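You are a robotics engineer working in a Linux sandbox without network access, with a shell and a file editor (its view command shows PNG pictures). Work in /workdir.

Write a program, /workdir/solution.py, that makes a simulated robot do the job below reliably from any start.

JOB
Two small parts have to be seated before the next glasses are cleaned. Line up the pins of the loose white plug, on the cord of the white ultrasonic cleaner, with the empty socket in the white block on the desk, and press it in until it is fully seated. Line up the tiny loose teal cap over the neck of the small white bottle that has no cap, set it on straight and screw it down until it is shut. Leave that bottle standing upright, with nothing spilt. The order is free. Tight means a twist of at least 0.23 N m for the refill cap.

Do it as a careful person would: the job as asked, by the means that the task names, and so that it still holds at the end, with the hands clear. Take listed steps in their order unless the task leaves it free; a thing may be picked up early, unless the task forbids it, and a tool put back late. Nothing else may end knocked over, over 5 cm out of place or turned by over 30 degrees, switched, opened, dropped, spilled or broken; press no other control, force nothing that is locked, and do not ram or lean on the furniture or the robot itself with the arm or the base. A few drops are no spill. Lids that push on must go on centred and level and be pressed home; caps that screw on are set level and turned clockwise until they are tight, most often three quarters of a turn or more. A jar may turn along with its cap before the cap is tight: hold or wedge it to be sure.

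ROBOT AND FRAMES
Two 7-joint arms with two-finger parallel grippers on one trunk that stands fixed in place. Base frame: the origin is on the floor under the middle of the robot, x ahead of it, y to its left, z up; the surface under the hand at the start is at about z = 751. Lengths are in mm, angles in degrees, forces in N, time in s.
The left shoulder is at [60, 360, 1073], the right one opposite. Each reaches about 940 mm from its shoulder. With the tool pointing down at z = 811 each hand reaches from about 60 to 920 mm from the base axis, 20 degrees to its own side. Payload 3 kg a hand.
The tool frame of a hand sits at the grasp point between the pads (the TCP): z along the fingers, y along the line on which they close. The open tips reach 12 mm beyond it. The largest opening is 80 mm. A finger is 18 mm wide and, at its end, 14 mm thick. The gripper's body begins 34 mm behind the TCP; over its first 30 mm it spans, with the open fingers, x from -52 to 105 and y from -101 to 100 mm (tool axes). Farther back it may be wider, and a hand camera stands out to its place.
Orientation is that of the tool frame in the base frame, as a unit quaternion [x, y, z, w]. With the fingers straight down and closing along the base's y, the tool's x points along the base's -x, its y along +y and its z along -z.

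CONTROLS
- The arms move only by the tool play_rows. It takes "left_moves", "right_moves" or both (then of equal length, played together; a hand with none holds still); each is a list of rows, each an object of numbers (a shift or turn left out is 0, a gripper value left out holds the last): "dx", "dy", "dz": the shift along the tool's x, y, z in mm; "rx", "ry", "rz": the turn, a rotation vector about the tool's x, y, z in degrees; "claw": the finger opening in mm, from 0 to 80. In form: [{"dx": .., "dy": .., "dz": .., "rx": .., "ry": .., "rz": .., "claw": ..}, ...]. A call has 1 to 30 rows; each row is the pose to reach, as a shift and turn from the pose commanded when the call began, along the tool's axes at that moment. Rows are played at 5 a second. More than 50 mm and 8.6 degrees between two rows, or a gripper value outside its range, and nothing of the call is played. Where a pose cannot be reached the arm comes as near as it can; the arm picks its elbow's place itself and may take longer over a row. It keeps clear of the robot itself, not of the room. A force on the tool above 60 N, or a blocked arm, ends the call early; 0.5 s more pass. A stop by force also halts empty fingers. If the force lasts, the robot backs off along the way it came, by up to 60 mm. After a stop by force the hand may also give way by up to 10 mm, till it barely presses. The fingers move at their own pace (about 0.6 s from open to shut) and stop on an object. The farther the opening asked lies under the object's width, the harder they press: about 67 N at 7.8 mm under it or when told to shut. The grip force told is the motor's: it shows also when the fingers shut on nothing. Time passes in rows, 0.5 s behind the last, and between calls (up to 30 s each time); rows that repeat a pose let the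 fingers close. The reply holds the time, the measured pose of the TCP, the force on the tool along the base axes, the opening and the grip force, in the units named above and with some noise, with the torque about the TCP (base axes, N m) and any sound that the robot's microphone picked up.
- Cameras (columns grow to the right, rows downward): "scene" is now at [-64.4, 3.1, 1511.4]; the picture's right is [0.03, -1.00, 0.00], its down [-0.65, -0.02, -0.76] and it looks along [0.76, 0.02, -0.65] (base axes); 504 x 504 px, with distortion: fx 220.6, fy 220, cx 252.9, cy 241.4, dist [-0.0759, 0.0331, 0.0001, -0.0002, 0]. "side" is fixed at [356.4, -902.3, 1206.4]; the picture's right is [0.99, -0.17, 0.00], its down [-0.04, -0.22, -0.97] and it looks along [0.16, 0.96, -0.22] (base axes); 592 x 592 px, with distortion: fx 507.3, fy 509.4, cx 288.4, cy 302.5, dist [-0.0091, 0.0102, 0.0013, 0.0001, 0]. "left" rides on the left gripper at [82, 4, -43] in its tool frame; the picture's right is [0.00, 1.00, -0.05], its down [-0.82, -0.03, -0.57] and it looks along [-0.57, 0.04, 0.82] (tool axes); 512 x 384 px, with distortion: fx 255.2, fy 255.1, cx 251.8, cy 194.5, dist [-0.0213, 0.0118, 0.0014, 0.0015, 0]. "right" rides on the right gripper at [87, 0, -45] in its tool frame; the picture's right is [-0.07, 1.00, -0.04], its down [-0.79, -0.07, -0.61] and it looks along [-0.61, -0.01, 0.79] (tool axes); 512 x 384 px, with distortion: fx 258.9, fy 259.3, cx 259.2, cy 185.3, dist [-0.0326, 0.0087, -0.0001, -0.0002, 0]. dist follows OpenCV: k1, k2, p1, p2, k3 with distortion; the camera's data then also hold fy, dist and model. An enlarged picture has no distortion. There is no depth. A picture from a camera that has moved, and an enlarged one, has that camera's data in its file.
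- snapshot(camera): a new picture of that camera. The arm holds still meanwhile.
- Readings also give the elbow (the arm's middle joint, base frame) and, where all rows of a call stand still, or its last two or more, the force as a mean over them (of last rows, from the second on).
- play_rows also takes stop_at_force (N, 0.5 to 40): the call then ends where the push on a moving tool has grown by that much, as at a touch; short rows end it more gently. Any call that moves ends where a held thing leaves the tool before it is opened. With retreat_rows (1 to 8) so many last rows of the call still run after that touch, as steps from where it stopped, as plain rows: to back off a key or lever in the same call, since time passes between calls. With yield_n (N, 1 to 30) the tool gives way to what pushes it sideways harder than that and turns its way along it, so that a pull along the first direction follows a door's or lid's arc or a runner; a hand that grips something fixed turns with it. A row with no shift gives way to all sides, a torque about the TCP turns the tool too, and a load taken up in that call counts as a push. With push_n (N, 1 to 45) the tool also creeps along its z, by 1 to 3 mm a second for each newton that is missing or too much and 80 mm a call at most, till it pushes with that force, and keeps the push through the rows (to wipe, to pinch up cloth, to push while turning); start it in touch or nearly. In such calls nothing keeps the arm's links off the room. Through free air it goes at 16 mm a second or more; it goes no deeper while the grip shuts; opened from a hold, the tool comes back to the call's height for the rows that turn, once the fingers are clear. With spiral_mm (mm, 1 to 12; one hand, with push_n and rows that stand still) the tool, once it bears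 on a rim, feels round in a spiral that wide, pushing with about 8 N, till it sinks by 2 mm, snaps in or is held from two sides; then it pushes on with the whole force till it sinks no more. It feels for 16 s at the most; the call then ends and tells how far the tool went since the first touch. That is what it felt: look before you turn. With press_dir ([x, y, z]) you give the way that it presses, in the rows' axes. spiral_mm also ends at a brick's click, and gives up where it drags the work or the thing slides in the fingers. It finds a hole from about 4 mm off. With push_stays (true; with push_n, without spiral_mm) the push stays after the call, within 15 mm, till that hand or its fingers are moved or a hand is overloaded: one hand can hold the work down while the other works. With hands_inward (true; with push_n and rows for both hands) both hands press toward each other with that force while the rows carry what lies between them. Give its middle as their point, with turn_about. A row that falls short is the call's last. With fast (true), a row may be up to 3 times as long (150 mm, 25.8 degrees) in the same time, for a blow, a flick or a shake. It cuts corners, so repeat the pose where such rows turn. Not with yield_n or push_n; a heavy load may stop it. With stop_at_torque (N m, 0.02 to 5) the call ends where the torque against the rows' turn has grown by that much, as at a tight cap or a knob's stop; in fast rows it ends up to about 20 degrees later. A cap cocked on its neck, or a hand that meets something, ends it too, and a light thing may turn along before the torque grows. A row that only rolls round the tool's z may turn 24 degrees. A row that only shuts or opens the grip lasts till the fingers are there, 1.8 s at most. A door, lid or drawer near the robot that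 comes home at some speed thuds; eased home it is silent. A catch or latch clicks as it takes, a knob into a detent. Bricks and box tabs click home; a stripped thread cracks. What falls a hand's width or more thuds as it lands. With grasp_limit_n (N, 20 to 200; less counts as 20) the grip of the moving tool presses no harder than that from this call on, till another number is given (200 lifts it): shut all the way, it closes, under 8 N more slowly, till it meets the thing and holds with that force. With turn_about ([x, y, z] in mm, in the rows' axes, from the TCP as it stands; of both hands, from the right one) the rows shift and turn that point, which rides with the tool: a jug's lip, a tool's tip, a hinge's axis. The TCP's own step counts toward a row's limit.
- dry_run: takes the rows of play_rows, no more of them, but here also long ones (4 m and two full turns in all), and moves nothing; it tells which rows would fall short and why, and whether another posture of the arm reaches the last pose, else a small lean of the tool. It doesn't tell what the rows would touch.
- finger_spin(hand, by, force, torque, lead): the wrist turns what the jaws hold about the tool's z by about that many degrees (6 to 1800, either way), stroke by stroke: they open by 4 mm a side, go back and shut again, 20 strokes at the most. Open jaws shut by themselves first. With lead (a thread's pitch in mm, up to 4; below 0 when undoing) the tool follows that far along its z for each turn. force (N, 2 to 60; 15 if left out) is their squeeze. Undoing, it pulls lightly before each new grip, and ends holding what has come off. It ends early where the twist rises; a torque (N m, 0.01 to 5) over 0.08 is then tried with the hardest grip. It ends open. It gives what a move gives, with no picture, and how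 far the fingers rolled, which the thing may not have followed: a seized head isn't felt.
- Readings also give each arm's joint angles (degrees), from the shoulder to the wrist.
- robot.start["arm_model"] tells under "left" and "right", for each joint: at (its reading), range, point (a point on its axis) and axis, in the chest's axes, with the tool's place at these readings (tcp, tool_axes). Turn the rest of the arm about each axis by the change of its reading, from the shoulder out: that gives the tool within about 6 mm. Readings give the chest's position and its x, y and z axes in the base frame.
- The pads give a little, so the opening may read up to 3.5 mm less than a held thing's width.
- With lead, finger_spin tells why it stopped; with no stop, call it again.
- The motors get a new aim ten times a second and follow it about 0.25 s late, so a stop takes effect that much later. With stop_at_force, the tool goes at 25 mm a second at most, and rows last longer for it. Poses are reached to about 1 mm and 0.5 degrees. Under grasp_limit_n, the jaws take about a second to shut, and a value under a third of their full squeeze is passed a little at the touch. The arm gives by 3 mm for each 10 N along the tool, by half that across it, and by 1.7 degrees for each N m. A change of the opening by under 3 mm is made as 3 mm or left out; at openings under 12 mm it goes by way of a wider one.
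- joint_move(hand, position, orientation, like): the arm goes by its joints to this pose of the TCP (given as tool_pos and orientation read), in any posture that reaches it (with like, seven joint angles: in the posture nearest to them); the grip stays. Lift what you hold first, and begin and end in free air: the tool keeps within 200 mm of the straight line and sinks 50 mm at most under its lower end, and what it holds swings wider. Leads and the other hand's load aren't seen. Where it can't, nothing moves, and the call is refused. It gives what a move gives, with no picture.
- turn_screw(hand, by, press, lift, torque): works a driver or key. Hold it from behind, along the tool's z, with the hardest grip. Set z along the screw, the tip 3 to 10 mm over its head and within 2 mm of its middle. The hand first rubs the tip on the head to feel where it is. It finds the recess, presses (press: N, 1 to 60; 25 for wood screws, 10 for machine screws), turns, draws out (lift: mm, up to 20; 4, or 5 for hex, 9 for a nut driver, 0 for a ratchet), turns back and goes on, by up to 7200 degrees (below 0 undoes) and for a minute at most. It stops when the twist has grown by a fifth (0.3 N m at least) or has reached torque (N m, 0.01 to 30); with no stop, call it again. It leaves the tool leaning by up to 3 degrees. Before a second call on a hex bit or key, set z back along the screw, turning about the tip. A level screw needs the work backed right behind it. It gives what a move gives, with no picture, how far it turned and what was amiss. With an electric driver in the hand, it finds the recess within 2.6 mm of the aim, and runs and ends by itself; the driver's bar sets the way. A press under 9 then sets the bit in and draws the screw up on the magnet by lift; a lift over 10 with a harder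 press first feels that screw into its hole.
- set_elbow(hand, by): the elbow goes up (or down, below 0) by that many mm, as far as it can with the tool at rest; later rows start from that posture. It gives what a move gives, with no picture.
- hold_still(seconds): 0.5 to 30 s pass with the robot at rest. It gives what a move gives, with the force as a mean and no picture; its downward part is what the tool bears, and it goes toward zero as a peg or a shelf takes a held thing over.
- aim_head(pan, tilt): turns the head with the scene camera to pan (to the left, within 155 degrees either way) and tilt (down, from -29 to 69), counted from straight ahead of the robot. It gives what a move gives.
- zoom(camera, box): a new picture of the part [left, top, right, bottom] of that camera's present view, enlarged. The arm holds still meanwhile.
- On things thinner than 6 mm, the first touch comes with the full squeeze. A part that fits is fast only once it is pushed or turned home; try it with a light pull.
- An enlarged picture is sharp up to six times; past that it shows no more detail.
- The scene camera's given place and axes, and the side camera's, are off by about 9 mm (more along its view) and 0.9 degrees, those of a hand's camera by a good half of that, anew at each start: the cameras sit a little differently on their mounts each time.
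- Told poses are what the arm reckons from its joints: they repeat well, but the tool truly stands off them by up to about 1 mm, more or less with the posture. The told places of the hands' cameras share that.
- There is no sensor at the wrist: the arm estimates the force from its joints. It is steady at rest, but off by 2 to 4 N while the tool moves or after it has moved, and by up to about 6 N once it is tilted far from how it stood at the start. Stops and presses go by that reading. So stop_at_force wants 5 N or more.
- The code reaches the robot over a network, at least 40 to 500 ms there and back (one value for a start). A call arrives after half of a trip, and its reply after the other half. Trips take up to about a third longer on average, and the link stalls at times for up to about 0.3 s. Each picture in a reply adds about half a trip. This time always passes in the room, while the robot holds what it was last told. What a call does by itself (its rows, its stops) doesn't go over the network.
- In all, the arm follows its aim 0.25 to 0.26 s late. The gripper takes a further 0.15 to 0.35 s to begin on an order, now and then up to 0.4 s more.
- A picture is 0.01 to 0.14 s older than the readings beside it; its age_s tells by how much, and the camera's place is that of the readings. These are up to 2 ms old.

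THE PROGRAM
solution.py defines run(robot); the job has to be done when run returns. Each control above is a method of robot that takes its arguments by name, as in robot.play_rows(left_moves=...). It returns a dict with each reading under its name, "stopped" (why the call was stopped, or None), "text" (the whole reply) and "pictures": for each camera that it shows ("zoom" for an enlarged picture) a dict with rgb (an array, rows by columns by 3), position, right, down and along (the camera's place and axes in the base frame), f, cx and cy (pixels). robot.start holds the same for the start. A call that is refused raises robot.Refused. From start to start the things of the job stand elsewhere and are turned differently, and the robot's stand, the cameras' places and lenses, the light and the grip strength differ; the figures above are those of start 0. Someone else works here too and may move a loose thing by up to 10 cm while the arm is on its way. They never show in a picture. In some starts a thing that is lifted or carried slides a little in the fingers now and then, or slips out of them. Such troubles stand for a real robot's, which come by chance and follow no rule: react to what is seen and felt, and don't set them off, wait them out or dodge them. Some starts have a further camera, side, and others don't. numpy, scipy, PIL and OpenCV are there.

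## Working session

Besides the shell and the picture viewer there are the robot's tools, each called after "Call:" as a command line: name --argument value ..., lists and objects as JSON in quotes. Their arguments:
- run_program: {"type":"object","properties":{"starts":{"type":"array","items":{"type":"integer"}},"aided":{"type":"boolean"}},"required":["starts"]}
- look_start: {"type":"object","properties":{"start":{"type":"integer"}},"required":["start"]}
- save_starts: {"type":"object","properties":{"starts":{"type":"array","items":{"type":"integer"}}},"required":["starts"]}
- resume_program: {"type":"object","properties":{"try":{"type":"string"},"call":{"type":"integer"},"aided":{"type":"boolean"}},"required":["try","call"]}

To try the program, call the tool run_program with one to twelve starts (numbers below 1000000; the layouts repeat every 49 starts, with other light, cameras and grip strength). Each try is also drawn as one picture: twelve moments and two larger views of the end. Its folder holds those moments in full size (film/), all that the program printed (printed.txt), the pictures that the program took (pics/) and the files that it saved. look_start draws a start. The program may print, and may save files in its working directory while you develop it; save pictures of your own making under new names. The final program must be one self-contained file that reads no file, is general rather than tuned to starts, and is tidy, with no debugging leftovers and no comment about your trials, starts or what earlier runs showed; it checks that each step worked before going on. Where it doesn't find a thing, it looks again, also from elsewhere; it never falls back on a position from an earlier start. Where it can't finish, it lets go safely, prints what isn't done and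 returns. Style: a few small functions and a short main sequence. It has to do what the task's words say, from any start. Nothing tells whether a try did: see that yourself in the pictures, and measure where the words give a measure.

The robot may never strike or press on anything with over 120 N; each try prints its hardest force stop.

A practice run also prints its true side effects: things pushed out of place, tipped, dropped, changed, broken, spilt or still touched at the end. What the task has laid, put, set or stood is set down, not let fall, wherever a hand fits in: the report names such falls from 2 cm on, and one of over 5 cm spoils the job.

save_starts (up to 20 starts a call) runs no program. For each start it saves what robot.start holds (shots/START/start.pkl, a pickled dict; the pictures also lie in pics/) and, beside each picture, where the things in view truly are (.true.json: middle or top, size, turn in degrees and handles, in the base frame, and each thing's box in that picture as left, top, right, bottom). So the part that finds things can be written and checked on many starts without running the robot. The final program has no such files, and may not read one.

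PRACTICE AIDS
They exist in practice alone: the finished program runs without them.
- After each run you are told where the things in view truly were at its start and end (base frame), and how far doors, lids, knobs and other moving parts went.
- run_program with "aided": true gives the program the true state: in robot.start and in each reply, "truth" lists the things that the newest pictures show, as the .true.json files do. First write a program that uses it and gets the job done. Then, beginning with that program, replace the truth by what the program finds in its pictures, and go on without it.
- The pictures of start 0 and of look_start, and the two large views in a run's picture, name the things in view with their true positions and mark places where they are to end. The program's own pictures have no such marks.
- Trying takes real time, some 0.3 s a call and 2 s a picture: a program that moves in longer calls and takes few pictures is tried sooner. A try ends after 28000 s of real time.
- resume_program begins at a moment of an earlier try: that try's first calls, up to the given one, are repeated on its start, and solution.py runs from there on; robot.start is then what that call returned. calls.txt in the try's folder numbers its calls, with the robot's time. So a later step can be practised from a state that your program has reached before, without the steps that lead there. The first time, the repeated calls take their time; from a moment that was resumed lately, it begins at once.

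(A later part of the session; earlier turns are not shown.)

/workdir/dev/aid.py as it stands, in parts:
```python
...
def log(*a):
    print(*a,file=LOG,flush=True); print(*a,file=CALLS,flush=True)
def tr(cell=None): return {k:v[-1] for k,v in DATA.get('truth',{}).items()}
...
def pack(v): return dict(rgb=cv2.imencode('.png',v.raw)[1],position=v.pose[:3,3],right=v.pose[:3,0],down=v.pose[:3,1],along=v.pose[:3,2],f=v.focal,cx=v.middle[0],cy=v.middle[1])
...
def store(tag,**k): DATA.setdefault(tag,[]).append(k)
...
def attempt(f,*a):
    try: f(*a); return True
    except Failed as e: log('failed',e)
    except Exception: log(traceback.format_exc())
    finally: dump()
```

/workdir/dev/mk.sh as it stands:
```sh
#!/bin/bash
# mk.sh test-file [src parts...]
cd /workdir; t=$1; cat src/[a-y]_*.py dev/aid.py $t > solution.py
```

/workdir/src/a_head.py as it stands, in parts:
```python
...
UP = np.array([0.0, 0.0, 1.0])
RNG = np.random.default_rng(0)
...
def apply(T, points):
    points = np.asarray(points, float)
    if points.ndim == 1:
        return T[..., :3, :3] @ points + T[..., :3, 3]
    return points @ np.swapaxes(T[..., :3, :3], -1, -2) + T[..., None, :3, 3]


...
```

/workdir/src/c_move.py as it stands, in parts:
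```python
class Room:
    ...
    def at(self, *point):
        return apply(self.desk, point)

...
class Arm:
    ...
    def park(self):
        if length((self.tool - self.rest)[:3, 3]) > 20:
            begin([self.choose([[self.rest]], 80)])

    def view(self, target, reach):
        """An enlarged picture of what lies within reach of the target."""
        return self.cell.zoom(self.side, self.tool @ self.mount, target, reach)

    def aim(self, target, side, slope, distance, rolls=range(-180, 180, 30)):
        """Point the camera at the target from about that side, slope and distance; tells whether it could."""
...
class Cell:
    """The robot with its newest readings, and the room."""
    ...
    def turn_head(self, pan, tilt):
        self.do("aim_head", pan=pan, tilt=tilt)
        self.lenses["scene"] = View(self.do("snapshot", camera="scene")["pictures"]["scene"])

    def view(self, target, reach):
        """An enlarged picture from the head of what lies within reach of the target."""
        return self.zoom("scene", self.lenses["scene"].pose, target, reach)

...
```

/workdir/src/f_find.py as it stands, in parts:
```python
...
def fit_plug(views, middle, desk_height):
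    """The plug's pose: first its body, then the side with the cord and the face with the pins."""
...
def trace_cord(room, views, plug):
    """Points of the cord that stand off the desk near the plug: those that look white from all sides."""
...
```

```bash
cd /workdir && cat > dev/t2.py <<'E'
_fh=find_holes
def find_holes(v,h):
    r=_fh(v,h); store('holes',view=pack(v),r=r); return r
def collect(cell):
    room=cell.room; arm=cell.right
    for a in cell.arms: a.park()
    middle=room.at(-165,130,28)
    store('coarse',view=pack(cell.view(middle,255)))
    for side in (250,130):
        if arm.aim(middle,side,60,420): store('coarse',view=pack(arm.view(middle,255)))
    place=np.array(tr()['ultrasonic cleaner plug']['centre'])+(0,0,8)+RNG.normal(size=3)*(5,5,0)
    near,wide=[],[]
    for side, slope in ((250, 45), (190, 75), (185, 40), (125, 50)):
        if arm.aim(place, side, slope, 250):
            near.append(arm.view(place, 60)); wide.append(arm.view(place + 25 * UP, 140))
    share,plug=fit_plug(near,place,room.desk[2,3]); trace_cord(room,wide,plug)
    t=tr()['ultrasonic cleaner plug']; log('PLUG err',(apply(plug,(0,0,-9.5))-t['centre']).round(1),t['tilt'],np.degrees(np.arccos(plug[2,2])).round())
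    arm.park()
def run(robot):
    cell=Cell(robot)
    if not attempt(survey,cell): return
    for step in (set_cap,screw_cap):
        for k in range(3):
            if attempt(step,cell): break
        else: break
    attempt(collect,cell)
    T=tr(); log('CAP',np.subtract(T['refill cap']['centre'],T['refill bottle']['centre']))
    cell.turn_head(120,0)
E
cat > dev/sum.py <<'E'
import sys,re,glob
for d in sorted(sum([glob.glob('/workdir/runs/%s*'%a) for a in sys.argv[1:]],[])):
    out=[]
    for l in open(d+'/log.txt'):
        w=l.split()
        if len(w)<2: continue
        if w[1]=='stroke' and 'FAILED' not in l: out.append(('!' if 'gap 45' in l else '')+w[2].replace('0.','.'))
        elif w[1]=='measure' and 'FAILED' not in l: out.append(w[-2][0]+w[-1][0]+w[2][4:].replace('0.','.').replace('1.00','1'))
        elif w[1]=='hook' and 'FAILED' not in l: out.append('H'+w[-1])
        elif w[1]=='fit_plug': out.append('P'+w[2][4:])
        elif w[1]=='survey' and 'FAILED' not in l: out.append(w[-1])
        elif w[1] in('plan_screwing','set_cap','screw_cap','trace_cord'): pass
        else: out.append('<'+l.strip()[:170]+'>')
    print(d.split('/')[-1],' '.join(out))
E
dev/mk.sh dev/t2.py
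```

```text
(no output)
```

Call:
run_program --starts '[99,106,107,121,131,132,133,134,138,140,143,144]' --aided true

```text
start 99: the program ran to its end; ended at 578 s after 304 calls; force stops 1, the hardest at 369 N; side effects: none; picture: runs/029_start99/film.png
truly, at the start (base frame, mm): ultrasonic cleaner plug middle [862.0, -32.0, 765.0], turned 83.0 degrees; socket middle [861.0, -241.0, 824.0], turned -88.0 degrees; refill bottle middle [355.0, 170.0, 796.0], turned 70.0 degrees; cleaner lid middle [662.0, 148.0, 838.0], turned to -0.0 degrees (shut 0.0, open 98.0); refill cap middle [577.0, 440.0, 845.0], turned -120.0 degrees; cleaner start button middle [603.0, 86.0, 828.0], slid to -0.0 (shut 0.0, open 2.0); ultrasonic cleaner middle [651.0, 148.0, 787.0], turned -88.0 degrees; empty refill bottle middle [577.0, 440.0, 798.0], turned -120.0 degrees; refill cap middle [465.0, -137.0, 752.0], turned -48.0 degrees; keyboard middle [891.0, 73.0, 1033.0], turned -102.0 degrees; lens brush middle [736.0, 353.0, 752.0], turned -22.0 degrees; measuring jug middle [434.0, 526.0, 817.0], turned -88.0 degrees
truly, at the end (base frame, mm): ultrasonic cleaner plug middle [862.0, -32.0, 765.0], turned 83.0 degrees; socket middle [861.0, -241.0, 824.0], turned -88.0 degrees; refill bottle middle [354.0, 168.0, 796.0], turned 73.0 degrees; measuring jug middle [434.0, 526.0, 817.0], turned -88.0 degrees; refill cap middle [577.0, 440.0, 845.0], turned -120.0 degrees; empty refill bottle middle [577.0, 440.0, 798.0], turned -120.0 degrees
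truly, parts that move: cleaner lid turns from 0 (shut) to 98 (open) degrees: -0 at the start, -0 to -0 on the way, -0 at the end; cleaner start button slides from 0 (shut) to 2 (open) mm: -0 at the start, -0 to -0 on the way, -0 at the end; reading glasses left temple turns from 84 (shut) to 0 (open) degrees: 0 at the start, 0 to 0 on the way, 0 at the end; desk lamp switch slides from 0 (shut) to 2 (open) mm: -0 at the start, -0 to -0 on the way, -0 at the end; reading glasses right temple turns from 88 (shut) to 0 (open) degrees: 0 at the start, 0 to 0 on the way, 0 at the end; computer power button slides from 0 (shut) to 2 (open) mm: -0 at the start, -0 to -0 on the way, -0 at the end; monitor screen turns from 0 (shut) to 15 (open) degrees: -0 at the start, -0 to -0 on the way, -0 at the end; top pedestal drawer slides from 0 (shut) to 455 (open) mm: 0 at the start, 0 to 0 on the way, 0 at the end

start 106: the program ran to its end; ended at 158 s after 117 calls; force stops 1, the hardest at 81 N; side effects: none; picture: runs/029_start106/film.png
truly, at the start (base frame, mm): ultrasonic cleaner plug middle [876.0, 87.0, 772.0], turned 46.0 degrees; socket middle [922.0, -52.0, 832.0], turned -83.0 degrees; refill bottle middle [575.0, 62.0, 804.0], turned -82.0 degrees; cleaner start button middle [636.0, 251.0, 836.0], slid to -0.0 (shut 0.0, open 2.0); cleaner lid middle [690.0, 318.0, 845.0], turned to -0.0 degrees (shut 0.0, open 98.0); keyboard middle [876.0, 270.0, 1042.0], turned -81.0 degrees; refill cap middle [528.0, 9.0, 759.0], turned -68.0 degrees; ultrasonic cleaner middle [679.0, 316.0, 794.0], turned -83.0 degrees; refill cap middle [578.0, 603.0, 852.0], turned -123.0 degrees
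truly, at the end (base frame, mm): ultrasonic cleaner plug middle [876.0, 87.0, 772.0], turned 46.0 degrees; socket middle [922.0, -52.0, 832.0], turned -83.0 degrees; refill bottle middle [575.0, 62.0, 804.0], turned -82.0 degrees; refill cap middle [578.0, 603.0, 852.0], turned -123.0 degrees; measuring jug middle [429.0, 674.0, 824.0], turned -83.0 degrees
truly, parts that move: cleaner start button slides from 0 (shut) to 2 (open) mm: -0 at the start, -0 to -0 on the way, -0 at the end; cleaner lid turns from 0 (shut) to 98 (open) degrees: -0 at the start, -0 to -0 on the way, -0 at the end; reading glasses left temple turns from 84 (shut) to 0 (open) degrees: 0 at the start, 0 to 0 on the way, 0 at the end; reading glasses right temple turns from 88 (shut) to 0 (open) degrees: 0 at the start, 0 to 0 on the way, 0 at the end; desk lamp switch slides from 0 (shut) to 2 (open) mm: -0 at the start, -0 to -0 on the way, -0 at the end; computer power button slides from 0 (shut) to 2 (open) mm: -0 at the start, -0 to -0 on the way, -0 at the end; red glasses case lid turns from 0 (shut) to 96 (open) degrees: -0 at the start, -0 to -0 on the way, -0 at the end; monitor screen turns from 0 (shut) to 15 (open) degrees: -0 at the start, -0 to -0 on the way, -0 at the end

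start 107: the program ran to its end; ended at 312 s after 201 calls; force stops 1, the hardest at 106 N; side effects: none; picture: runs/029_start107/film.png
truly, at the start (base frame, mm): ultrasonic cleaner plug middle [730.0, -91.0, 775.0], turned -149.0 degrees; socket middle [972.0, -150.0, 834.0], turned -88.0 degrees; refill bottle middle [457.0, 129.0, 806.0], turned 178.0 degrees; cleaner start button middle [712.0, 175.0, 838.0], slid to -0.0 (shut 0.0, open 2.0); cleaner lid middle [771.0, 237.0, 847.0], turned to -0.0 degrees (shut 0.0, open 98.0); ultrasonic cleaner middle [760.0, 237.0, 796.0], turned -88.0 degrees; keyboard middle [953.0, 174.0, 1042.0], turned -86.0 degrees; refill cap middle [692.0, 539.0, 855.0], turned -71.0 degrees; ultrasonic cleaner cord middle [767.0, 1.0, 775.0]; refill cap middle [586.0, -63.0, 761.0], turned -104.0 degrees
truly, at the end (base frame, mm): ultrasonic cleaner plug middle [730.0, -91.0, 775.0], turned -149.0 degrees; socket middle [972.0, -150.0, 834.0], turned -88.0 degrees; refill bottle middle [463.0, 132.0, 806.0], turned 175.0 degrees
truly, parts that move: cleaner start button slides from 0 (shut) to 2 (open) mm: -0 at the start, -0 to -0 on the way, -0 at the end; cleaner lid turns from 0 (shut) to 98 (open) degrees: -0 at the start, -0 to -0 on the way, -0 at the end; reading glasses left temple turns from 84 (shut) to 0 (open) degrees: 0 at the start, 0 to 0 on the way, 0 at the end; desk lamp switch slides from 0 (shut) to 2 (open) mm: -0 at the start, -0 to -0 on the way, -0 at the end; reading glasses right temple turns from 88 (shut) to 0 (open) degrees: 0 at the start, 0 to 0 on the way, 0 at the end; computer power button slides from 0 (shut) to 2 (open) mm: -0 at the start, -0 to -0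 on the way, -0 at the end; top pedestal drawer slides from 0 (shut) to 455 (open) mm: 0 at the start, 0 to 0 on the way, 0 at the end; middle pedestal drawer slides from 0 (shut) to 455 (open) mm: 0 at the start, 0 to 0 on the way, 0 at the end

start 121: the program ran to its end; ended at 329 s after 208 calls; force stops 1, the hardest at 150 N; side effects: none; picture: runs/029_start121/film.png
truly, at the start (base frame, mm): ultrasonic cleaner plug middle [866.0, 54.0, 760.0], turned -35.0 degrees; socket middle [952.0, -49.0, 819.0], turned -85.0 degrees; refill bottle middle [497.0, 328.0, 791.0], turned -36.0 degrees; cleaner start button middle [678.0, 265.0, 823.0], slid to -0.0 (shut 0.0, open 2.0); red glasses case lid middle [168.0, -680.0, 833.0], turned to -0.0 degrees (shut 0.0, open 96.0); cleaner lid middle [734.0, 330.0, 832.0], turned to -0.0 degrees (shut 0.0, open 98.0)
truly, at the end (base frame, mm): ultrasonic cleaner plug middle [866.0, 54.0, 760.0], turned -35.0 degrees; socket middle [952.0, -49.0, 819.0], turned -85.0 degrees; refill bottle middle [497.0, 326.0, 791.0], turned -35.0 degrees; refill cap middle [497.0, 326.0, 838.0], turned 111.0 degrees
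truly, parts that move: cleaner start button slides from 0 (shut) to 2 (open) mm: -0 at the start, -0 to -0 on the way, -0 at the end; red glasses case lid turns from 0 (shut) to 96 (open) degrees: -0 at the start, -0 to -0 on the way, -0 at the end; cleaner lid turns from 0 (shut) to 98 (open) degrees: -0 at the start, -0 to -0 on the way, -0 at the end; reading glasses left temple turns from 84 (shut) to 0 (open) degrees: 0 at the start, 0 to 0 on the way, 0 at the end; reading glasses right temple turns from 88 (shut) to 0 (open) degrees: 0 at the start, 0 to 0 on the way, 0 at the end; computer power button slides from 0 (shut) to 2 (open) mm: -0 at the start, -0 to -0 on the way, -0 at the end; desk lamp switch slides from 0 (shut) to 2 (open) mm: -0 at the start, -0 to -0 on the way, -0 at the end; top pedestal drawer slides from 0 (shut) to 455 (open) mm: 0 at the start, 0 to 0 on the way, 0 at the end

start 131: the program ran to its end; ended at 317 s after 203 calls; force stops 11, the hardest at 99 N; side effects: none; picture: runs/029_start131/film.png
truly, at the start (base frame, mm): ultrasonic cleaner plug middle [858.0, 43.0, 763.0], turned -117.0 degrees; socket middle [830.0, -145.0, 820.0], turned -90.0 degrees; refill bottle middle [387.0, 273.0, 792.0], turned 150.0 degrees; cleaner lid middle [647.0, 251.0, 833.0], turned to -0.0 degrees (shut 0.0, open 98.0); keyboard middle [825.0, 180.0, 1029.0], turned -88.0 degrees; cleaner start button middle [585.0, 192.0, 824.0], slid to -0.0 (shut 0.0, open 2.0); refill cap middle [591.0, 545.0, 841.0], turned -145.0 degrees; ultrasonic cleaner middle [636.0, 251.0, 783.0], turned -90.0 degrees; empty refill bottle middle [591.0, 545.0, 794.0], turned -145.0 degrees
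truly, at the end (base frame, mm): ultrasonic cleaner plug middle [858.0, 43.0, 763.0], turned -117.0 degrees; socket middle [830.0, -145.0, 820.0], turned -90.0 degrees; refill bottle middle [388.0, 276.0, 792.0], turned 149.0 degrees; refill cap middle [591.0, 545.0, 841.0], turned -145.0 degrees; refill cap middle [388.0, 276.0, 840.0], turned 58.0 degrees; measuring jug middle [429.0, 675.0, 813.0], turned -97.0 degrees
truly, parts that move: cleaner lid turns from 0 (shut) to 98 (open) degrees: -0 at the start, -0 to -0 on the way, -0 at the end; cleaner start button slides from 0 (shut) to 2 (open) mm: -0 at the start, -0 to -0 on the way, -0 at the end; reading glasses left temple turns from 84 (shut) to 0 (open) degrees: 0 at the start, 0 to 0 on the way, 0 at the end; reading glasses right temple turns from 88 (shut) to 0 (open) degrees: -0 at the start, -0 to -0 on the way, -0 at the end; desk lamp switch slides from 0 (shut) to 2 (open) mm: -0 at the start, -0 to -0 on the way, -0 at the end; top pedestal drawer slides from 0 (shut) to 455 (open) mm: 0 at the start, 0 to 0 on the way, 0 at the end; middle pedestal drawer slides from 0 (shut) to 455 (open) mm: 0 at the start, 0 to 0 on the way, 0 at the end

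start 132: the program ran to its end; ended at 324 s after 211 calls; force stops 0; side effects: none; picture: runs/029_start132/film.png
truly, at the start (base frame, mm): ultrasonic cleaner plug middle [806.0, -1.0, 773.0], turned 129.0 degrees; socket middle [827.0, -176.0, 832.0], turned -88.0 degrees; refill bottle middle [385.0, 151.0, 804.0], turned -31.0 degrees; keyboard middle [810.0, 148.0, 1041.0], turned -86.0 degrees; cleaner lid middle [629.0, 212.0, 845.0], turned to -0.0 degrees (shut 0.0, open 98.0); cleaner start button middle [569.0, 150.0, 836.0], slid to -0.0 (shut 0.0, open 2.0); ultrasonic cleaner middle [618.0, 212.0, 794.0], turned -88.0 degrees
truly, at the end (base frame, mm): ultrasonic cleaner plug middle [806.0, -1.0, 773.0], turned 129.0 degrees; socket middle [827.0, -176.0, 832.0], turned -88.0 degrees; refill bottle middle [382.0, 152.0, 804.0], turned -36.0 degrees; refill cap middle [542.0, 505.0, 853.0], turned -132.0 degrees; measuring jug middle [386.0, 530.0, 824.0], turned -147.0 degrees; empty refill bottle middle [542.0, 505.0, 805.0], turned -132.0 degrees
truly, parts that move: cleaner lid turns from 0 (shut) to 98 (open) degrees: -0 at the start, -0 to -0 on the way, -0 at the end; cleaner start button slides from 0 (shut) to 2 (open) mm: -0 at the start, -0 to -0 on the way, -0 at the end; reading glasses left temple turns from 84 (shut) to 0 (open) degrees: 0 at the start, 0 to 0 on the way, 0 at the end; top pedestal drawer slides from 0 (shut) to 455 (open) mm: 0 at the start, 0 to 0 on the way, 0 at the end; desk lamp switch slides from 0 (shut) to 2 (open) mm: -0 at the start, -0 to -0 on the way, -0 at the end; reading glasses right temple turns from 88 (shut) to 0 (open) degrees: 0 at the start, 0 to 0 on the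 way, 0 at the end; computer power button slides from 0 (shut) to 2 (open) mm: -0 at the start, -0 to -0 on the way, -0 at the end; monitor screen turns from 0 (shut) to 15 (open) degrees: -0 at the start, -0 to -0 on the way, -0 at the end

start 133: the program ran to its end; ended at 170 s after 118 calls; force stops 1, the hardest at 368 N; side effects: none; picture: runs/029_start133/film.png
truly, at the start (base frame, mm): ultrasonic cleaner plug middle [621.0, -63.0, 765.0], turned 112.0 degrees; socket middle [822.0, -270.0, 823.0], turned -91.0 degrees; refill bottle middle [435.0, 224.0, 795.0], turned -4.0 degrees; cleaner lid middle [646.0, 129.0, 836.0], turned to -0.0 degrees (shut 0.0, open 98.0); cleaner start button middle [583.0, 71.0, 827.0], slid to -0.0 (shut 0.0, open 2.0); keyboard middle [823.0, 55.0, 1031.0], turned -89.0 degrees; ultrasonic cleaner middle [635.0, 130.0, 785.0], turned -91.0 degrees; refill cap middle [595.0, 440.0, 843.0], turned -105.0 degrees; computer mouse middle [984.0, -122.0, 1037.0], turned -116.0 degrees; ultrasonic cleaner cord middle [687.0, -68.0, 768.0]; refill cap middle [452.0, -146.0, 750.0], turned -62.0 degrees; lens brush middle [645.0, 350.0, 750.0], turned -31.0 degrees; empty refill bottle middle [595.0, 440.0, 796.0], turned -105.0 degrees
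truly, at the end (base frame, mm): ultrasonic cleaner plug middle [621.0, -63.0, 765.0], turned 112.0 degrees; socket middle [822.0, -270.0, 823.0], turned -91.0 degrees; refill bottle middle [439.0, 225.0, 795.0], turned -4.0 degrees; measuring jug middle [462.0, 539.0, 815.0], turned -123.0 degrees; refill cap middle [595.0, 440.0, 843.0], turned -105.0 degrees; refill cap middle [439.0, 225.0, 846.0], turned -63.0 degrees
truly, parts that move: cleaner lid turns from 0 (shut) to 98 (open) degrees: -0 at the start, -0 to -0 on the way, -0 at the end; cleaner start button slides from 0 (shut) to 2 (open) mm: -0 at the start, -0 to -0 on the way, -0 at the end; reading glasses left temple turns from 84 (shut) to 0 (open) degrees: 0 at the start, 0 to 0 on the way, 0 at the end; reading glasses right temple turns from 88 (shut) to 0 (open) degrees: 0 at the start, 0 to 0 on the way, 0 at the end; desk lamp switch slides from 0 (shut) to 2 (open) mm: -0 at the start, -0 to -0 on the way, -0 at the end; monitor screen turns from 0 (shut) to 15 (open) degrees: -0 at the start, -0 to -0 on the way, -0 at the end; top pedestal drawer slides from 0 (shut) to 455 (open) mm: 0 at the start, 0 to 0 on the way, 0 at the end; middle pedestal drawer slides from 0 (shut) to 455 (open) mm: 0 at the start, 0 to 0 on the way, 0 at the end

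start 134: the program ran to its end; ended at 464 s after 348 calls; force stops 0; side effects: refill/cap tipped; picture: runs/029_start134/film.png
truly, at the start (base frame, mm): ultrasonic cleaner plug middle [694.0, -87.0, 767.0], turned -56.0 degrees; socket middle [924.0, -294.0, 828.0], turned -96.0 degrees; refill bottle middle [580.0, 120.0, 800.0], turned -47.0 degrees; cleaner lid middle [781.0, 118.0, 841.0], turned to -0.0 degrees (shut 0.0, open 98.0); cleaner start button middle [713.0, 65.0, 832.0], slid to -0.0 (shut 0.0, open 2.0); keyboard middle [951.0, 30.0, 1037.0], turned -94.0 degrees; refill cap middle [565.0, -131.0, 755.0], turned -38.0 degrees; ultrasonic cleaner middle [770.0, 119.0, 790.0], turned -96.0 degrees; refill cap middle [745.0, 414.0, 849.0], turned -135.0 degrees; ultrasonic cleaner cord middle [740.0, -114.0, 771.0]; empty refill bottle middle [745.0, 414.0, 801.0], turned -135.0 degrees
truly, at the end (base frame, mm): ultrasonic cleaner plug middle [694.0, -87.0, 767.0], turned -56.0 degrees; socket middle [924.0, -294.0, 828.0], turned -96.0 degrees; refill bottle middle [583.0, 118.0, 800.0], turned -47.0 degrees; measuring jug middle [607.0, 524.0, 820.0], turned -96.0 degrees
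truly, parts that move: cleaner lid turns from 0 (shut) to 98 (open) degrees: -0 at the start, -0 to -0 on the way, -0 at the end; cleaner start button slides from 0 (shut) to 2 (open) mm: -0 at the start, -0 to -0 on the way, -0 at the end; reading glasses left temple turns from 84 (shut) to 0 (open) degrees: 0 at the start, 0 to 0 on the way, 0 at the end; reading glasses right temple turns from 88 (shut) to 0 (open) degrees: 0 at the start, 0 to 0 on the way, 0 at the end; top pedestal drawer slides from 0 (shut) to 455 (open) mm: 0 at the start, 0 to 0 on the way, 0 at the end; monitor screen turns from 0 (shut) to 15 (open) degrees: -0 at the start, -0 to -0 on the way, -0 at the end; middle pedestal drawer slides from 0 (shut) to 455 (open) mm: 0 at the start, 0 to 0 on the way, 0 at the end

start 138: the program ran to its end; ended at 523 s after 281 calls; force stops 1, the hardest at 82 N; side effects: none; picture: runs/029_start138/film.png
truly, at the start (base frame, mm): ultrasonic cleaner plug middle [697.0, 26.0, 773.0], turned 75.0 degrees; socket middle [984.0, -152.0, 830.0], turned -90.0 degrees; refill bottle middle [555.0, 117.0, 802.0], turned 36.0 degrees; cleaner start button middle [739.0, 185.0, 834.0], slid to -0.0 (shut 0.0, open 2.0); refill cap middle [607.0, -40.0, 757.0], turned -94.0 degrees; cleaner lid middle [801.0, 245.0, 843.0], turned to -0.0 degrees (shut 0.0, open 98.0); ultrasonic cleaner middle [790.0, 245.0, 792.0], turned -90.0 degrees
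truly, at the end (base frame, mm): ultrasonic cleaner plug middle [697.0, 26.0, 773.0], turned 75.0 degrees; socket middle [984.0, -152.0, 830.0], turned -90.0 degrees; refill bottle middle [562.0, 121.0, 802.0], turned 45.0 degrees; measuring jug middle [543.0, 626.0, 822.0], turned -104.0 degrees
truly, parts that move: cleaner start button slides from 0 (shut) to 2 (open) mm: -0 at the start, -0 to -0 on the way, -0 at the end; cleaner lid turns from 0 (shut) to 98 (open) degrees: -0 at the start, -0 to -0 on the way, -0 at the end; reading glasses left temple turns from 84 (shut) to 0 (open) degrees: 0 at the start, 0 to 0 on the way, 0 at the end; desk lamp switch slides from 0 (shut) to 2 (open) mm: -0 at the start, -0 to -0 on the way, -0 at the end; reading glasses right temple turns from 88 (shut) to 0 (open) degrees: 0 at the start, 0 to 0 on the way, 0 at the end; computer power button slides from 0 (shut) to 2 (open) mm: -0 at the start, -0 to -0 on the way, -0 at the end; top pedestal drawer slides from 0 (shut) to 455 (open) mm: 0 at the start, 0 to 0 on the way, 0 at the end; middle pedestal drawer slides from 0 (shut) to 455 (open) mm: 0 at the start, 0 to 0 on the way, 0 at the end

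start 140: the program ran to its end; ended at 362 s after 189 calls; force stops 0; side effects: none; picture: runs/029_start140/film.png
truly, at the start (base frame, mm): ultrasonic cleaner plug middle [768.0, -7.0, 778.0], turned 16.0 degrees; socket middle [904.0, -199.0, 836.0], turned -93.0 degrees; refill bottle middle [540.0, 263.0, 807.0], turned 150.0 degrees; refill cap middle [681.0, 500.0, 856.0], turned -142.0 degrees; cleaner start button middle [673.0, 148.0, 839.0], slid to -0.0 (shut 0.0, open 2.0); cleaner lid middle [737.0, 205.0, 849.0], turned to -0.0 degrees (shut 0.0, open 98.0); empty refill bottle middle [681.0, 500.0, 809.0], turned -142.0 degrees; ultrasonic cleaner middle [726.0, 205.0, 798.0], turned -93.0 degrees; refill cap middle [538.0, -59.0, 763.0], turned -90.0 degrees; measuring jug middle [543.0, 638.0, 828.0], turned -78.0 degrees; ultrasonic cleaner cord middle [747.0, -36.0, 772.0]
truly, at the end (base frame, mm): ultrasonic cleaner plug middle [768.0, -7.0, 778.0], turned 16.0 degrees; socket middle [904.0, -199.0, 836.0], turned -93.0 degrees; refill bottle middle [542.0, 261.0, 807.0], turned 150.0 degrees; refill cap middle [542.0, 261.0, 855.0], turned 90.0 degrees; measuring jug middle [543.0, 638.0, 828.0], turned -78.0 degrees; refill cap middle [681.0, 500.0, 856.0], turned -142.0 degrees
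truly, parts that move: cleaner start button slides from 0 (shut) to 2 (open) mm: -0 at the start, -0 to -0 on the way, -0 at the end; cleaner lid turns from 0 (shut) to 98 (open) degrees: -0 at the start, -0 to -0 on the way, -0 at the end; reading glasses left temple turns from 84 (shut) to 0 (open) degrees: 0 at the start, 0 to 0 on the way, 0 at the end; desk lamp switch slides from 0 (shut) to 2 (open) mm: -0 at the start, -0 to -0 on the way, -0 at the end; reading glasses right temple turns from 88 (shut) to 0 (open) degrees: 0 at the start, 0 to 0 on the way, 0 at the end; top pedestal drawer slides from 0 (shut) to 455 (open) mm: 0 at the start, 0 to 0 on the way, 0 at the end; computer power button slides from 0 (shut) to 2 (open) mm: -0 at the start, -0 to -0 on the way, -0 at the end; middle pedestal drawer slides from 0 (shut) to 455 (open) mm: 0 at the start, 0 to 0 on the way, 0 at the end

start 143: the program ran to its end; ended at 316 s after 202 calls; force stops 0; side effects: none; picture: runs/029_start143/film.png
truly, at the start (base frame, mm): ultrasonic cleaner plug middle [829.0, -93.0, 760.0], turned 70.0 degrees; socket middle [829.0, -242.0, 819.0], turned -87.0 degrees; refill bottle middle [404.0, 141.0, 791.0], turned 60.0 degrees; keyboard middle [813.0, 52.0, 1028.0], turned -86.0 degrees; cleaner lid middle [625.0, 143.0, 832.0], turned to -0.0 degrees (shut 0.0, open 98.0); cleaner start button middle [566.0, 81.0, 823.0], slid to -0.0 (shut 0.0, open 2.0); ultrasonic cleaner middle [614.0, 143.0, 781.0], turned -87.0 degrees; refill cap middle [543.0, 453.0, 840.0], turned -33.0 degrees; lens brush middle [684.0, 306.0, 747.0], turned -61.0 degrees; computer power button middle [929.0, 220.0, 885.0], slid to -0.0 (shut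 0.0, open 2.0); refill cap middle [454.0, -149.0, 746.0], turned -80.0 degrees; empty refill bottle middle [543.0, 453.0, 792.0], turned -33.0 degrees; monitor screen middle [905.0, 478.0, 1246.0], turned to -0.0 degrees (shut 0.0, open 15.0); monitor middle [943.0, 480.0, 1108.0], turned -87.0 degrees; reading glasses middle [760.0, 50.0, 764.0], turned -79.0 degrees; reading glasses right temple middle [838.0, 134.0, 763.0], turned to 0.0 degrees (shut 88.0, open 0.0)
truly, at the end (base frame, mm): ultrasonic cleaner plug middle [829.0, -93.0, 760.0], turned 70.0 degrees; socket middle [829.0, -242.0, 819.0], turned -87.0 degrees; refill bottle middle [407.0, 143.0, 791.0], turned 63.0 degrees; refill cap middle [543.0, 453.0, 840.0], turned -33.0 degrees; measuring jug middle [391.0, 518.0, 811.0], turned -87.0 degrees; empty refill bottle middle [543.0, 453.0, 792.0], turned -33.0 degrees
truly, parts that move: cleaner lid turns from 0 (shut) to 98 (open) degrees: -0 at the start, -0 to -0 on the way, -0 at the end; cleaner start button slides from 0 (shut) to 2 (open) mm: -0 at the start, -0 to -0 on the way, -0 at the end; computer power button slides from 0 (shut) to 2 (open) mm: -0 at the start, -0 to -0 on the way, -0 at the end; monitor screen turns from 0 (shut) to 15 (open) degrees: -0 at the start, -0 to -0 on the way, -0 at the end; reading glasses right temple turns from 88 (shut) to 0 (open) degrees: 0 at the start, 0 to 0 on the way, 0 at the end; reading glasses left temple turns from 84 (shut) to 0 (open) degrees: 0 at the start, 0 to 0 on the way, 0 at the end; desk lamp switch slides from 0 (shut) to 2 (open) mm: -0 at the start, -0 to -0 on the way, -0 at the end; top pedestal drawer slides from 0 (shut) to 455 (open) mm: 0 at the start, 0 to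 0 on the way, 0 at the end

start 144: the program ran to its end; ended at 191 s after 162 calls; force stops 0; side effects: refill/cap tipped; picture: runs/029_start144/film.png
truly, at the start (base frame, mm): ultrasonic cleaner plug middle [832.0, 49.0, 770.0], turned 68.0 degrees; socket middle [917.0, -78.0, 829.0], turned -86.0 degrees; refill bottle middle [561.0, 285.0, 801.0], turned 112.0 degrees; cleaner start button middle [649.0, 240.0, 833.0], slid to -0.0 (shut 0.0, open 2.0); cleaner lid middle [706.0, 304.0, 842.0], turned to -0.0 degrees (shut 0.0, open 98.0); refill cap middle [523.0, 17.0, 757.0], turned -88.0 degrees; refill cap middle [615.0, 608.0, 850.0], turned -102.0 degrees; ultrasonic cleaner middle [695.0, 304.0, 792.0], turned -86.0 degrees; measuring jug middle [446.0, 631.0, 822.0], turned -103.0 degrees; empty refill bottle middle [615.0, 608.0, 803.0], turned -102.0 degrees
truly, at the end (base frame, mm): ultrasonic cleaner plug middle [832.0, 49.0, 770.0], turned 68.0 degrees; socket middle [917.0, -78.0, 829.0], turned -86.0 degrees; refill bottle middle [561.0, 285.0, 801.0], turned 112.0 degrees; measuring jug middle [446.0, 631.0, 822.0], turned -103.0 degrees; refill cap middle [615.0, 608.0, 850.0], turned -102.0 degrees
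truly, parts that move: cleaner start button slides from 0 (shut) to 2 (open) mm: -0 at the start, -0 to -0 on the way, -0 at the end; cleaner lid turns from 0 (shut) to 98 (open) degrees: -0 at the start, -0 to -0 on the way, -0 at the end; reading glasses left temple turns from 84 (shut) to 0 (open) degrees: 0 at the start, 0 to 0 on the way, 0 at the end; desk lamp switch slides from 0 (shut) to 2 (open) mm: -0 at the start, -0 to -0 on the way, -0 at the end; reading glasses right temple turns from 88 (shut) to 0 (open) degrees: 0 at the start, 0 to 0 on the way, 0 at the end; computer power button slides from 0 (shut) to 2 (open) mm: -0 at the start, -0 to -0 on the way, -0 at the end; top pedestal drawer slides from 0 (shut) to 455 (open) mm: 0 at the start, 0 to 0 on the way, 0 at the end; monitor screen turns from 0 (shut) to 15 (open) degrees: -0 at the start, -0 to -0 on the way, -0 at the end
```

```bash
cd /workdir && python dev/sum.py 029 | cut -c1-1300
```

```text
029_start106 <#13 joint r 20.3 [494.3, -935.6, 1324.5] F [1.0, 5.6, 2.6] Tz 0.12 0.09 gap 71.4 0.1 [-36.  21. -12.  65. -30.  74.  11.]  ['stops so far: 1, the hardest at 81 N', 'stopp> (5s) bs.24 br.97 cs.99 <failed no arm can get there> bs.20 br.97 cs.99 <failed no arm can get there> bs.22 br.98 cs.99 <failed no arm can get there> <REFUSED 89 joint_move it found no way there; nothing moved [  46.  -10.   57.   75. -112.   13.  -69.] [-187.  197. 1659.] from [42.2, 17.8, 12.4, 71.5, -84.8, 45.7, -77.> P1.01 <PLUG err [ 1.9  0.7 -3.3] 27 17.0> <CAP [-47. -53. -45.]>
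029_start107 <#13 joint r 19.9 [618.8, -984.7, 1232.8] F [-1.8, 9.5, 2.1] Tz -0.05 -0.53 gap 80.1 0.1 [-62.  36.  18.  61.   6.  44.  34.]  ['stops so far: 1, the hardest at 106 N', 's> n=10 bs1 cs.99 <#60 play_ r 87.5 [587.6, -64.0, 884.3] F [-1.1, -0.2, -0.2] Tz -0.05 -0.23 gap 50.0 0.1 [ 18.  24.  12. 115.  -7.  41.  -6.]  ['stops so far: 1, the hardest at 106 N']> cr.99 <#62 play_ r 89.3 [586.2, -63.8, 812.8] F [-0.4, -0.4, 0.9] Tz -0.08 -0.13 gap 50.0 0.1 [ 19.  33.  10. 115. -10.  33.  -4.]  ['stops so far: 1, the hardest at 106 N']> cr.99 <#65 play_ r 92.9 [586.5, -62.8, 768.9] F [-0.8, -0.1, -0.2] Tz -0.1 -0.01 gap 50.0 0.1 [ 20.  38.   9. 113. -11.  29.  -4.]  ['stops so far: 1, the hardest at 106 N']> <#66 play_ r 94.2 [586.2, -63.5, 768.8] F [-1.2, -0.5, 0.2] Tz -0.09 -0.13 gap 50.0 0.0 [ 20.  38.   9. 113. -11.  30.  -3.]  ['stops so far: 1, the hardest at 106 N']> <#67 play_ r 95.4 [586.3, -63.4, 769.6] F [-0.7, -0.2, -1.1] Tz -0.09 -0.18 gap 50.0 0.1 [ 20.  38.   9. 113. -11.  30.  -3.]  ['stops so far: 1, the hardest at 106 N']> <#68 play_ r 96.6 [586.4, -63.4, 769.6] F [-0.6, -0.5, -0.6] Tz -0.1 -0.18 gap 50.0 0.0 [ 20.  38.   9. 113. -11.  29.  -3.]  ['stops so far: 1, the hardest at 106 N']> <#69 play_ r 98.3 [586.4, -63.4, 769.6] F [-0.6, -0.6, -0.6] Tz -0.09 -
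029_start121 <#15 joint r 24.2 [740.6, 112.7, 908.4] F [-4.0, -0.3, -0.6] Tz 0.05 -0.43 gap 79.9 0.1 [ 5. 79. 44. 46. 37. 65. 45.]  ['stops so far: 1, the hardest at 150 N', 'stopped (> n=9 bs.93 cs.99 <#62 play_ l 97.8 [568.2, 41.0, 868.5] F [1.3, -0.2, 1.0] Tz 0.05 -0.03 gap 49.9 0.2 [ 19.  26.  14. 116.  -9.  39. -21.]  ['stops so far: 1, the hardest at 150 N']> cl.99 <#64 play_ l 99.7 [564.0, 39.5, 798.2] F [1.4, 1.2, 2.5] Tz 0.1 0.07 gap 49.9 0.0 [ 20.  34.  12. 116. -12.  32. -20.]  ['stops so far: 1, the hardest at 150 N']> cl.99 <#67 play_ l 103.7 [564.0, 38.4, 753.8] F [1.8, 1.1, 1.3] Tz 0.04 0.04 gap 49.9 0.0 [ 22.  40.  10. 114. -14.  28. -18.]  ['stops so far: 1, the hardest at 150 N']> <#68 play_ l 105.0 [563.9, 38.5, 754.1] F [0.3, -0.8, 1.5] Tz 0.07 0.04 gap 49.9 0.0 [ 22.  40.  10. 114. -14.  28. -18.]  ['stops so far: 1, the hardest at 150 N']> <#69 play_ l 106.2 [563.7, 38.8, 753.2] F [-0.1, -0.8, 0.0] Tz 0.07 0.04 gap 49.9 0.1 [ 22.  40.  10. 114. -14.  27. -18.]  ['stops so far: 1, the hardest at 150 N']> <#70 play_ l 107.5 [564.0, 39.0, 754.3] F [-0.9, 0.5, -0.2] Tz -0.02 0.05 gap 49.9 0.0 [ 22.  40.  10. 114. -14.  28. -18.]  ['stops so far: 1, the hardest at 150 N']> <#71 play_ l 109.5 [564.1, 39.0, 754.2] F [-1.0, 0.5, -0.1] Tz -0.02 0.04 gap 24.0 66.7 [ 2
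029_start131 (5s) bs1 cs.99 cr.99 cr.99 br1 H-7.5 bs.85 br.81 br.79 cl.99 -.01 .08 -.04 -.04 -.17 .01 .07 .00 .01 .57 !.42 <#181 joint r 285.9 [773.4, -100.3, 960.1] F [-0.5, -2.8, 0.1] Tz -0.11 -0.6 gap 62.9 0.2 [ 33.  36. -23. 101. 124.  54.  53.]  ['stops so far: 1, the hardest at 99 N', 's> <#182 joint r 287.0 [773.8, -98.1, 965.2] F [-1.7, 0.3, -3.0] Tz -0.03 -0.77 gap 63.1 0.8 [ 32.  36. -22. 101. 125.  55.  48.]  ['stops so far: 2, the hardest at 99 N', 's> <#183 joint r 288.1 [773.5, -93.9, 970.1] F [0.7, 1.4, -4.5] Tz -0.11 -0.75 gap 58.8 0.3 [ 32.  36. -22. 101. 122.  55.  42.]  ['stops so far: 3, the hardest at 99 N', 'st> <#184 joint r 289.3 [772.2, -90.0, 974.2] F [0.5, -1.0, -6.0] Tz -0.15 -0.8 gap 55.0 0.0 [ 32.  35. -21. 100. 117.  54.  37.]  ['stops so far: 4, the hardest at 99 N', 'st> <#185 joint r 290.6 [772.4, -86.2, 978.7] F [4.6, -3.3, -7.7] Tz -0.12 -0.8 gap 54.7 0.1 [ 32.  36. -21.  98. 110.  53.  32.]  ['stops so far: 5, the hardest at 99 N', 'st> <#186 joint r 292.1 [770.8, -86.6, 984.3] F [-0.3, -5.9, -5.6] Tz 0.07 -0.83 gap 52.3 0.0 [ 35.  35. -25.  96.  98.  52.  31.]  ['stops so far: 6, the hardest at 99 N', 's> <#187 joint r 293.8 [764.7, -96.8, 981.1] F [-3.4, -3.5, -0.1] Tz -0.06 -0.48 gap 51.6 0.1 [ 37.  34. -26.  96.  82.  46.  25.]  ['stops so
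029_start132 <REFUSED 14 joint_move it found no way there; nothing moved [-14.  41. 141. 153. -46.  89.  67.] [ -30.  -58. 1036.] from [-26.5, 30.1, 108.8, 143.5, -53.5, 76.4, 62.2]> n=10 bs1 cs.99 cr.99 cr.99 br1 H-8.1 bs.86 br.82 br.79 cl.99 .02 -.04 -.03 -.02 .00 .01 -.03 -.11 .30 !.35 P1.13 <PLUG err [ 2.6 -1.3 -1.2] 29 25.0> <CAP [ 0.  0. 47.]>
029_start133 <#18 joint r 28.5 [645.1, -142.4, 931.6] F [-36.8, 19.9, -7.3] Tz -0.08 0.68 gap 80.0 0.1 [-58.  65.  74. 124.  32.  20.  35.]  ['stops so far: 1, the hardest at 368 N', '> <REFUSED 20 joint_move it found no way there; nothing moved [ 22.  38.  79. 143.  27.  81.  33.] [-157.  -98.  977.] from [-9.3, 47.3, 76.3, 134.6, 28.9, 59.8, 34.0]> n=10 bs.91 cs.99 <#66 play_ r 93.5 [451.4, -145.1, 873.6] F [0.6, 0.0, 0.6] Tz -0.17 0.11 gap 49.9 0.0 [ 13.   4.  16. 148.  -3.  28.  -9.]  ['stops so far: 1, the hardest at 368 N']> cr.99 <#68 play_ r 95.5 [452.7, -146.7, 803.4] F [1.1, -0.8, 1.3] Tz -0.16 0.1 gap 49.9 0.1 [ 15.  17.  12. 146. -11.  18.  -4.]  ['stops so far: 1, the hardest at 368 N']> cr.99 <#71 play_ r 99.5 [453.0, -147.3, 759.2] F [1.7, -0.6, 0.9] Tz -0.14 -0.07 gap 49.9 0.0 [ 19.  24.   7. 145. -16.  11.   0.]  ['stops so far: 1, the hardest at 368 N']> <#72 play_ r 100.8 [452.5, -145.9, 759.4] F [2.2, -1.0, 0.5] Tz -0.16 -0.14 gap 49.9 0.0 [ 18.  24.   8. 144. -15.  12.  -1.]  ['stops so far: 1, the hardest at 368 N']> <#73 play_ r 102.1 [453.2, -147.0, 759.2] F [2.7, -0.6, 0.8] Tz -0.13 0.02 gap 49.9 0.2 [ 17.  25.   8. 144. -14.  12.  -1.]  ['stops so far: 1, the hardest at 368 N']> <#74 play_ r 103.5 [453.3, -146.7, 758.5] F [2.5, 0.6, 1.4] Tz -0.1 -0.09 ga
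029_start134 n=9 bs.99 cs.99 cr.99 cr.99 <#63 play_ r 93.0 [564.7, -131.3, 861.5] F [-1.3, 0.1, -0.7] Tz 0.21 0.11 gap 0.0 20.8 [ 14.  20.  10. 127.  -6.  34. -12.]  ['stopped in row 6 (right hand): the held thin> br1 <failed the cap slipped out of the fingers> bs.99 cs.99 cr.99 cr.99 br1 H0.2 br.96 H0.3 br1 H0.6 br1 H0.1 br1 H-0.1 br1 H0.4 br.99 H-0.1 br1 H0.0 br1 H0.2 br1 H-0.1 br1 H0.6 br.99 H0.4 <failed the cap did not go on the neck> bs.99 cs.99 cr.98 cr.99 br1 H0.5 br.99 H0.2 br1 H0.1 br1 H-0.1 br1 H0.3 br1 H0.7 br.99 H-0.0 br1 H0.5 br1 H1.0 br1 H0.7 br1 H0.4 br1 H0.2 <failed the cap did not go on the neck> P1.05 <PLUG err [-0.8 -0.1 -0.8] 70 69.0> <CAP [ -99. -290.  -45.]>
029_start138 <#13 joint r 21.9 [506.9, -962.2, 1381.0] F [-0.8, 2.1, 1.3] Tz -0.11 0.13 gap 72.8 0.0 [-41.  14. -11.  76. -32.  44.  -5.]  ['stops so far: 1, the hardest at 82 N', 'sto> n=10 bs1 cs.99 <#60 play_ r 98.7 [606.2, -41.3, 879.3] F [0.7, -0.3, -0.6] Tz 0.08 -0.06 gap 50.3 0.1 [ 20.  29.  11. 109.  -8.  43.  -4.]  ['stops so far: 1, the hardest at 82 N']> cr.99 <#62 play_ r 100.8 [606.9, -39.5, 810.5] F [0.7, -0.4, -0.3] Tz 0.08 -0.01 gap 50.3 0.1 [ 21.  37.   9. 108. -10.  36.  -3.]  ['stops so far: 1, the hardest at 82 N']> cr.99 <#65 play_ r 105.8 [606.0, -39.2, 764.9] F [-0.1, 0.1, -0.2] Tz 0.1 -0.04 gap 50.3 0.1 [ 22.  42.   9. 106. -11.  32.  -3.]  ['stops so far: 1, the hardest at 82 N']> <#66 play_ r 107.1 [607.4, -40.2, 764.6] F [0.1, -0.3, -0.2] Tz 0.11 -0.04 gap 50.3 0.2 [ 22.  42.   8. 106. -10.  32.  -3.]  ['stops so far: 1, the hardest at 82 N']> <#67 play_ r 108.5 [606.6, -39.8, 765.8] F [0.7, -0.4, -0.6] Tz 0.14 0.05 gap 50.3 0.0 [ 22.  42.   8. 106. -11.  33.  -3.]  ['stops so far: 1, the hardest at 82 N']> <#68 play_ r 109.9 [606.7, -39.8, 764.2] F [0.3, -0.9, -1.2] Tz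 0.14 0.02 gap 50.3 0.1 [ 22.  42.   8. 106. -11.  33.  -3.]  ['stops so far: 1, the hardest at 82 N']> <#69 play_ r 111.4 [606.7, -39.8, 764.3] F [0.4, -0.9, -1.2] Tz 0.14 0.01 gap 23.9 
029_start140 n=10 bs.98 cs.99 cl.99 cl.99 bl1 H-8.0 bs.80 br.82 br.79 cl.99 -.01 -.02 -.10 -.12 -.06 -.02 -.01 -.03 .10 .18 !.48 P1.12 <PLUG err [-0.6 -0.1 -0.6] 16 21.0> <CAP [ 0.  0. 48.]>
029_start143 (5s) bs1 cs.99 cr.99 cr.99 br1 H-7.0 bs.86 br.81 br.78 cl.99 -.12 .03 -.14 -.02 .00 -.07 -.11 -.09 .13 !.51 P1.14 <PLUG err [ 0.3  1.  -1.1] 29 32.0> <CAP [ 0.  0. 47.]>
029_start144 (6s) bs.89 cs.99 cl.99 cl.99 <#71 play_ l 102.1 [523.2, 16.7, 879.6] F [-1.8, 0.7, 0.7] Tz -0.18 0.06 gap 0.0 27.8 [ 20.  22.  16. 122. -10.  38. -17.]  ['stopped in row 7 (left hand): the held thing > bl1 <failed the cap slipped out of the fingers> bs.88 cs.48 cs.53 cs.64 cs.64 cs.54 cs.57 cr.39 cr.63 cr.51 cr.58 cr.30 cr.52 cr.29 cr.48 cr.46 cr.99 <failed no arm can get there> bs.87 cs.49 cs.54 cs.53 cs.61 cs.71 cs.58 cs.65 cr.40 cr.53 cr.65 cr.46 cr.43 cr.33 cr.57 cr.35 cr.51 cr.99 <failed no arm can get there> P1.24 <PLUG err [ 0.  -0.3 -1. ] 28 31.0> <CAP [ -37. -269.  -39.]>
029_start99 <REFUSED 15 joint_move it found no way there; nothing moved [ 11.  45.  82. 151. -52.   7.  21.] [-126.   98.  960.] from [-21.5, 24.9, 54.7, 131.4, -67.5, 20.2, 42.4]> <#24 joint r 42.1 [694.1, -138.5, 956.1] F [-0.9, -0.3, -2.9] Tz -0.01 0.06 gap 79.9 0.0 [-56.  73.  76. 117.  15.  19.  40.]  ['stops so far: 1, the hardest at 369 N', 's> n=10 bs1 cs.99 <#70 play_ r 120.2 [465.1, -137.1, 874.8] F [-0.4, -0.5, -2.1] Tz -0.02 -0.05 gap 50.0 0.1 [ 16.   6.  12. 145.  -3.  29.  -9.]  ['stops so far: 1, the hardest at 369 N']> cr.98 <#72 play_ r 122.7 [465.3, -135.5, 803.6] F [-1.4, -0.1, -1.1] Tz -0.01 0.02 gap 50.0 0.1 [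 18.  18.   9. 144.  -9.  19.  -4.]  ['stops so far: 1, the hardest at 369 N']> cr.99 <#75 play_ r 127.3 [465.4, -135.3, 759.2] F [-1.7, -0.4, -1.7] Tz -0.02 -0.02 gap 50.0 0.0 [ 21.  26.   6. 142. -12.  12.  -2.]  ['stops so far: 1, the hardest at 369 N']> <#76 play_ r 128.8 [465.0, -135.1, 759.6] F [-1.3, 0.7, -0.7] Tz -0.03 0.03 gap 50.0 0.1 [ 20.  26.   7. 142. -12.  13.  -3.]  ['stops so far: 1, the hardest at 369 N']> <#77 play_ r 130.2 [466.3, -134.5, 759.7] F [0.4, -1.1, -1.0] Tz -0.02 0.02 gap 50.0 0.0 [ 20.  26.   6. 141. -12.  13.  -2.]  ['stops so far: 1, the hardest at 369 N']> <#78 play_ r 131.7 [464.9, -135.3, 758.9] F [-0.3, -1.2, 0.2] Tz
```

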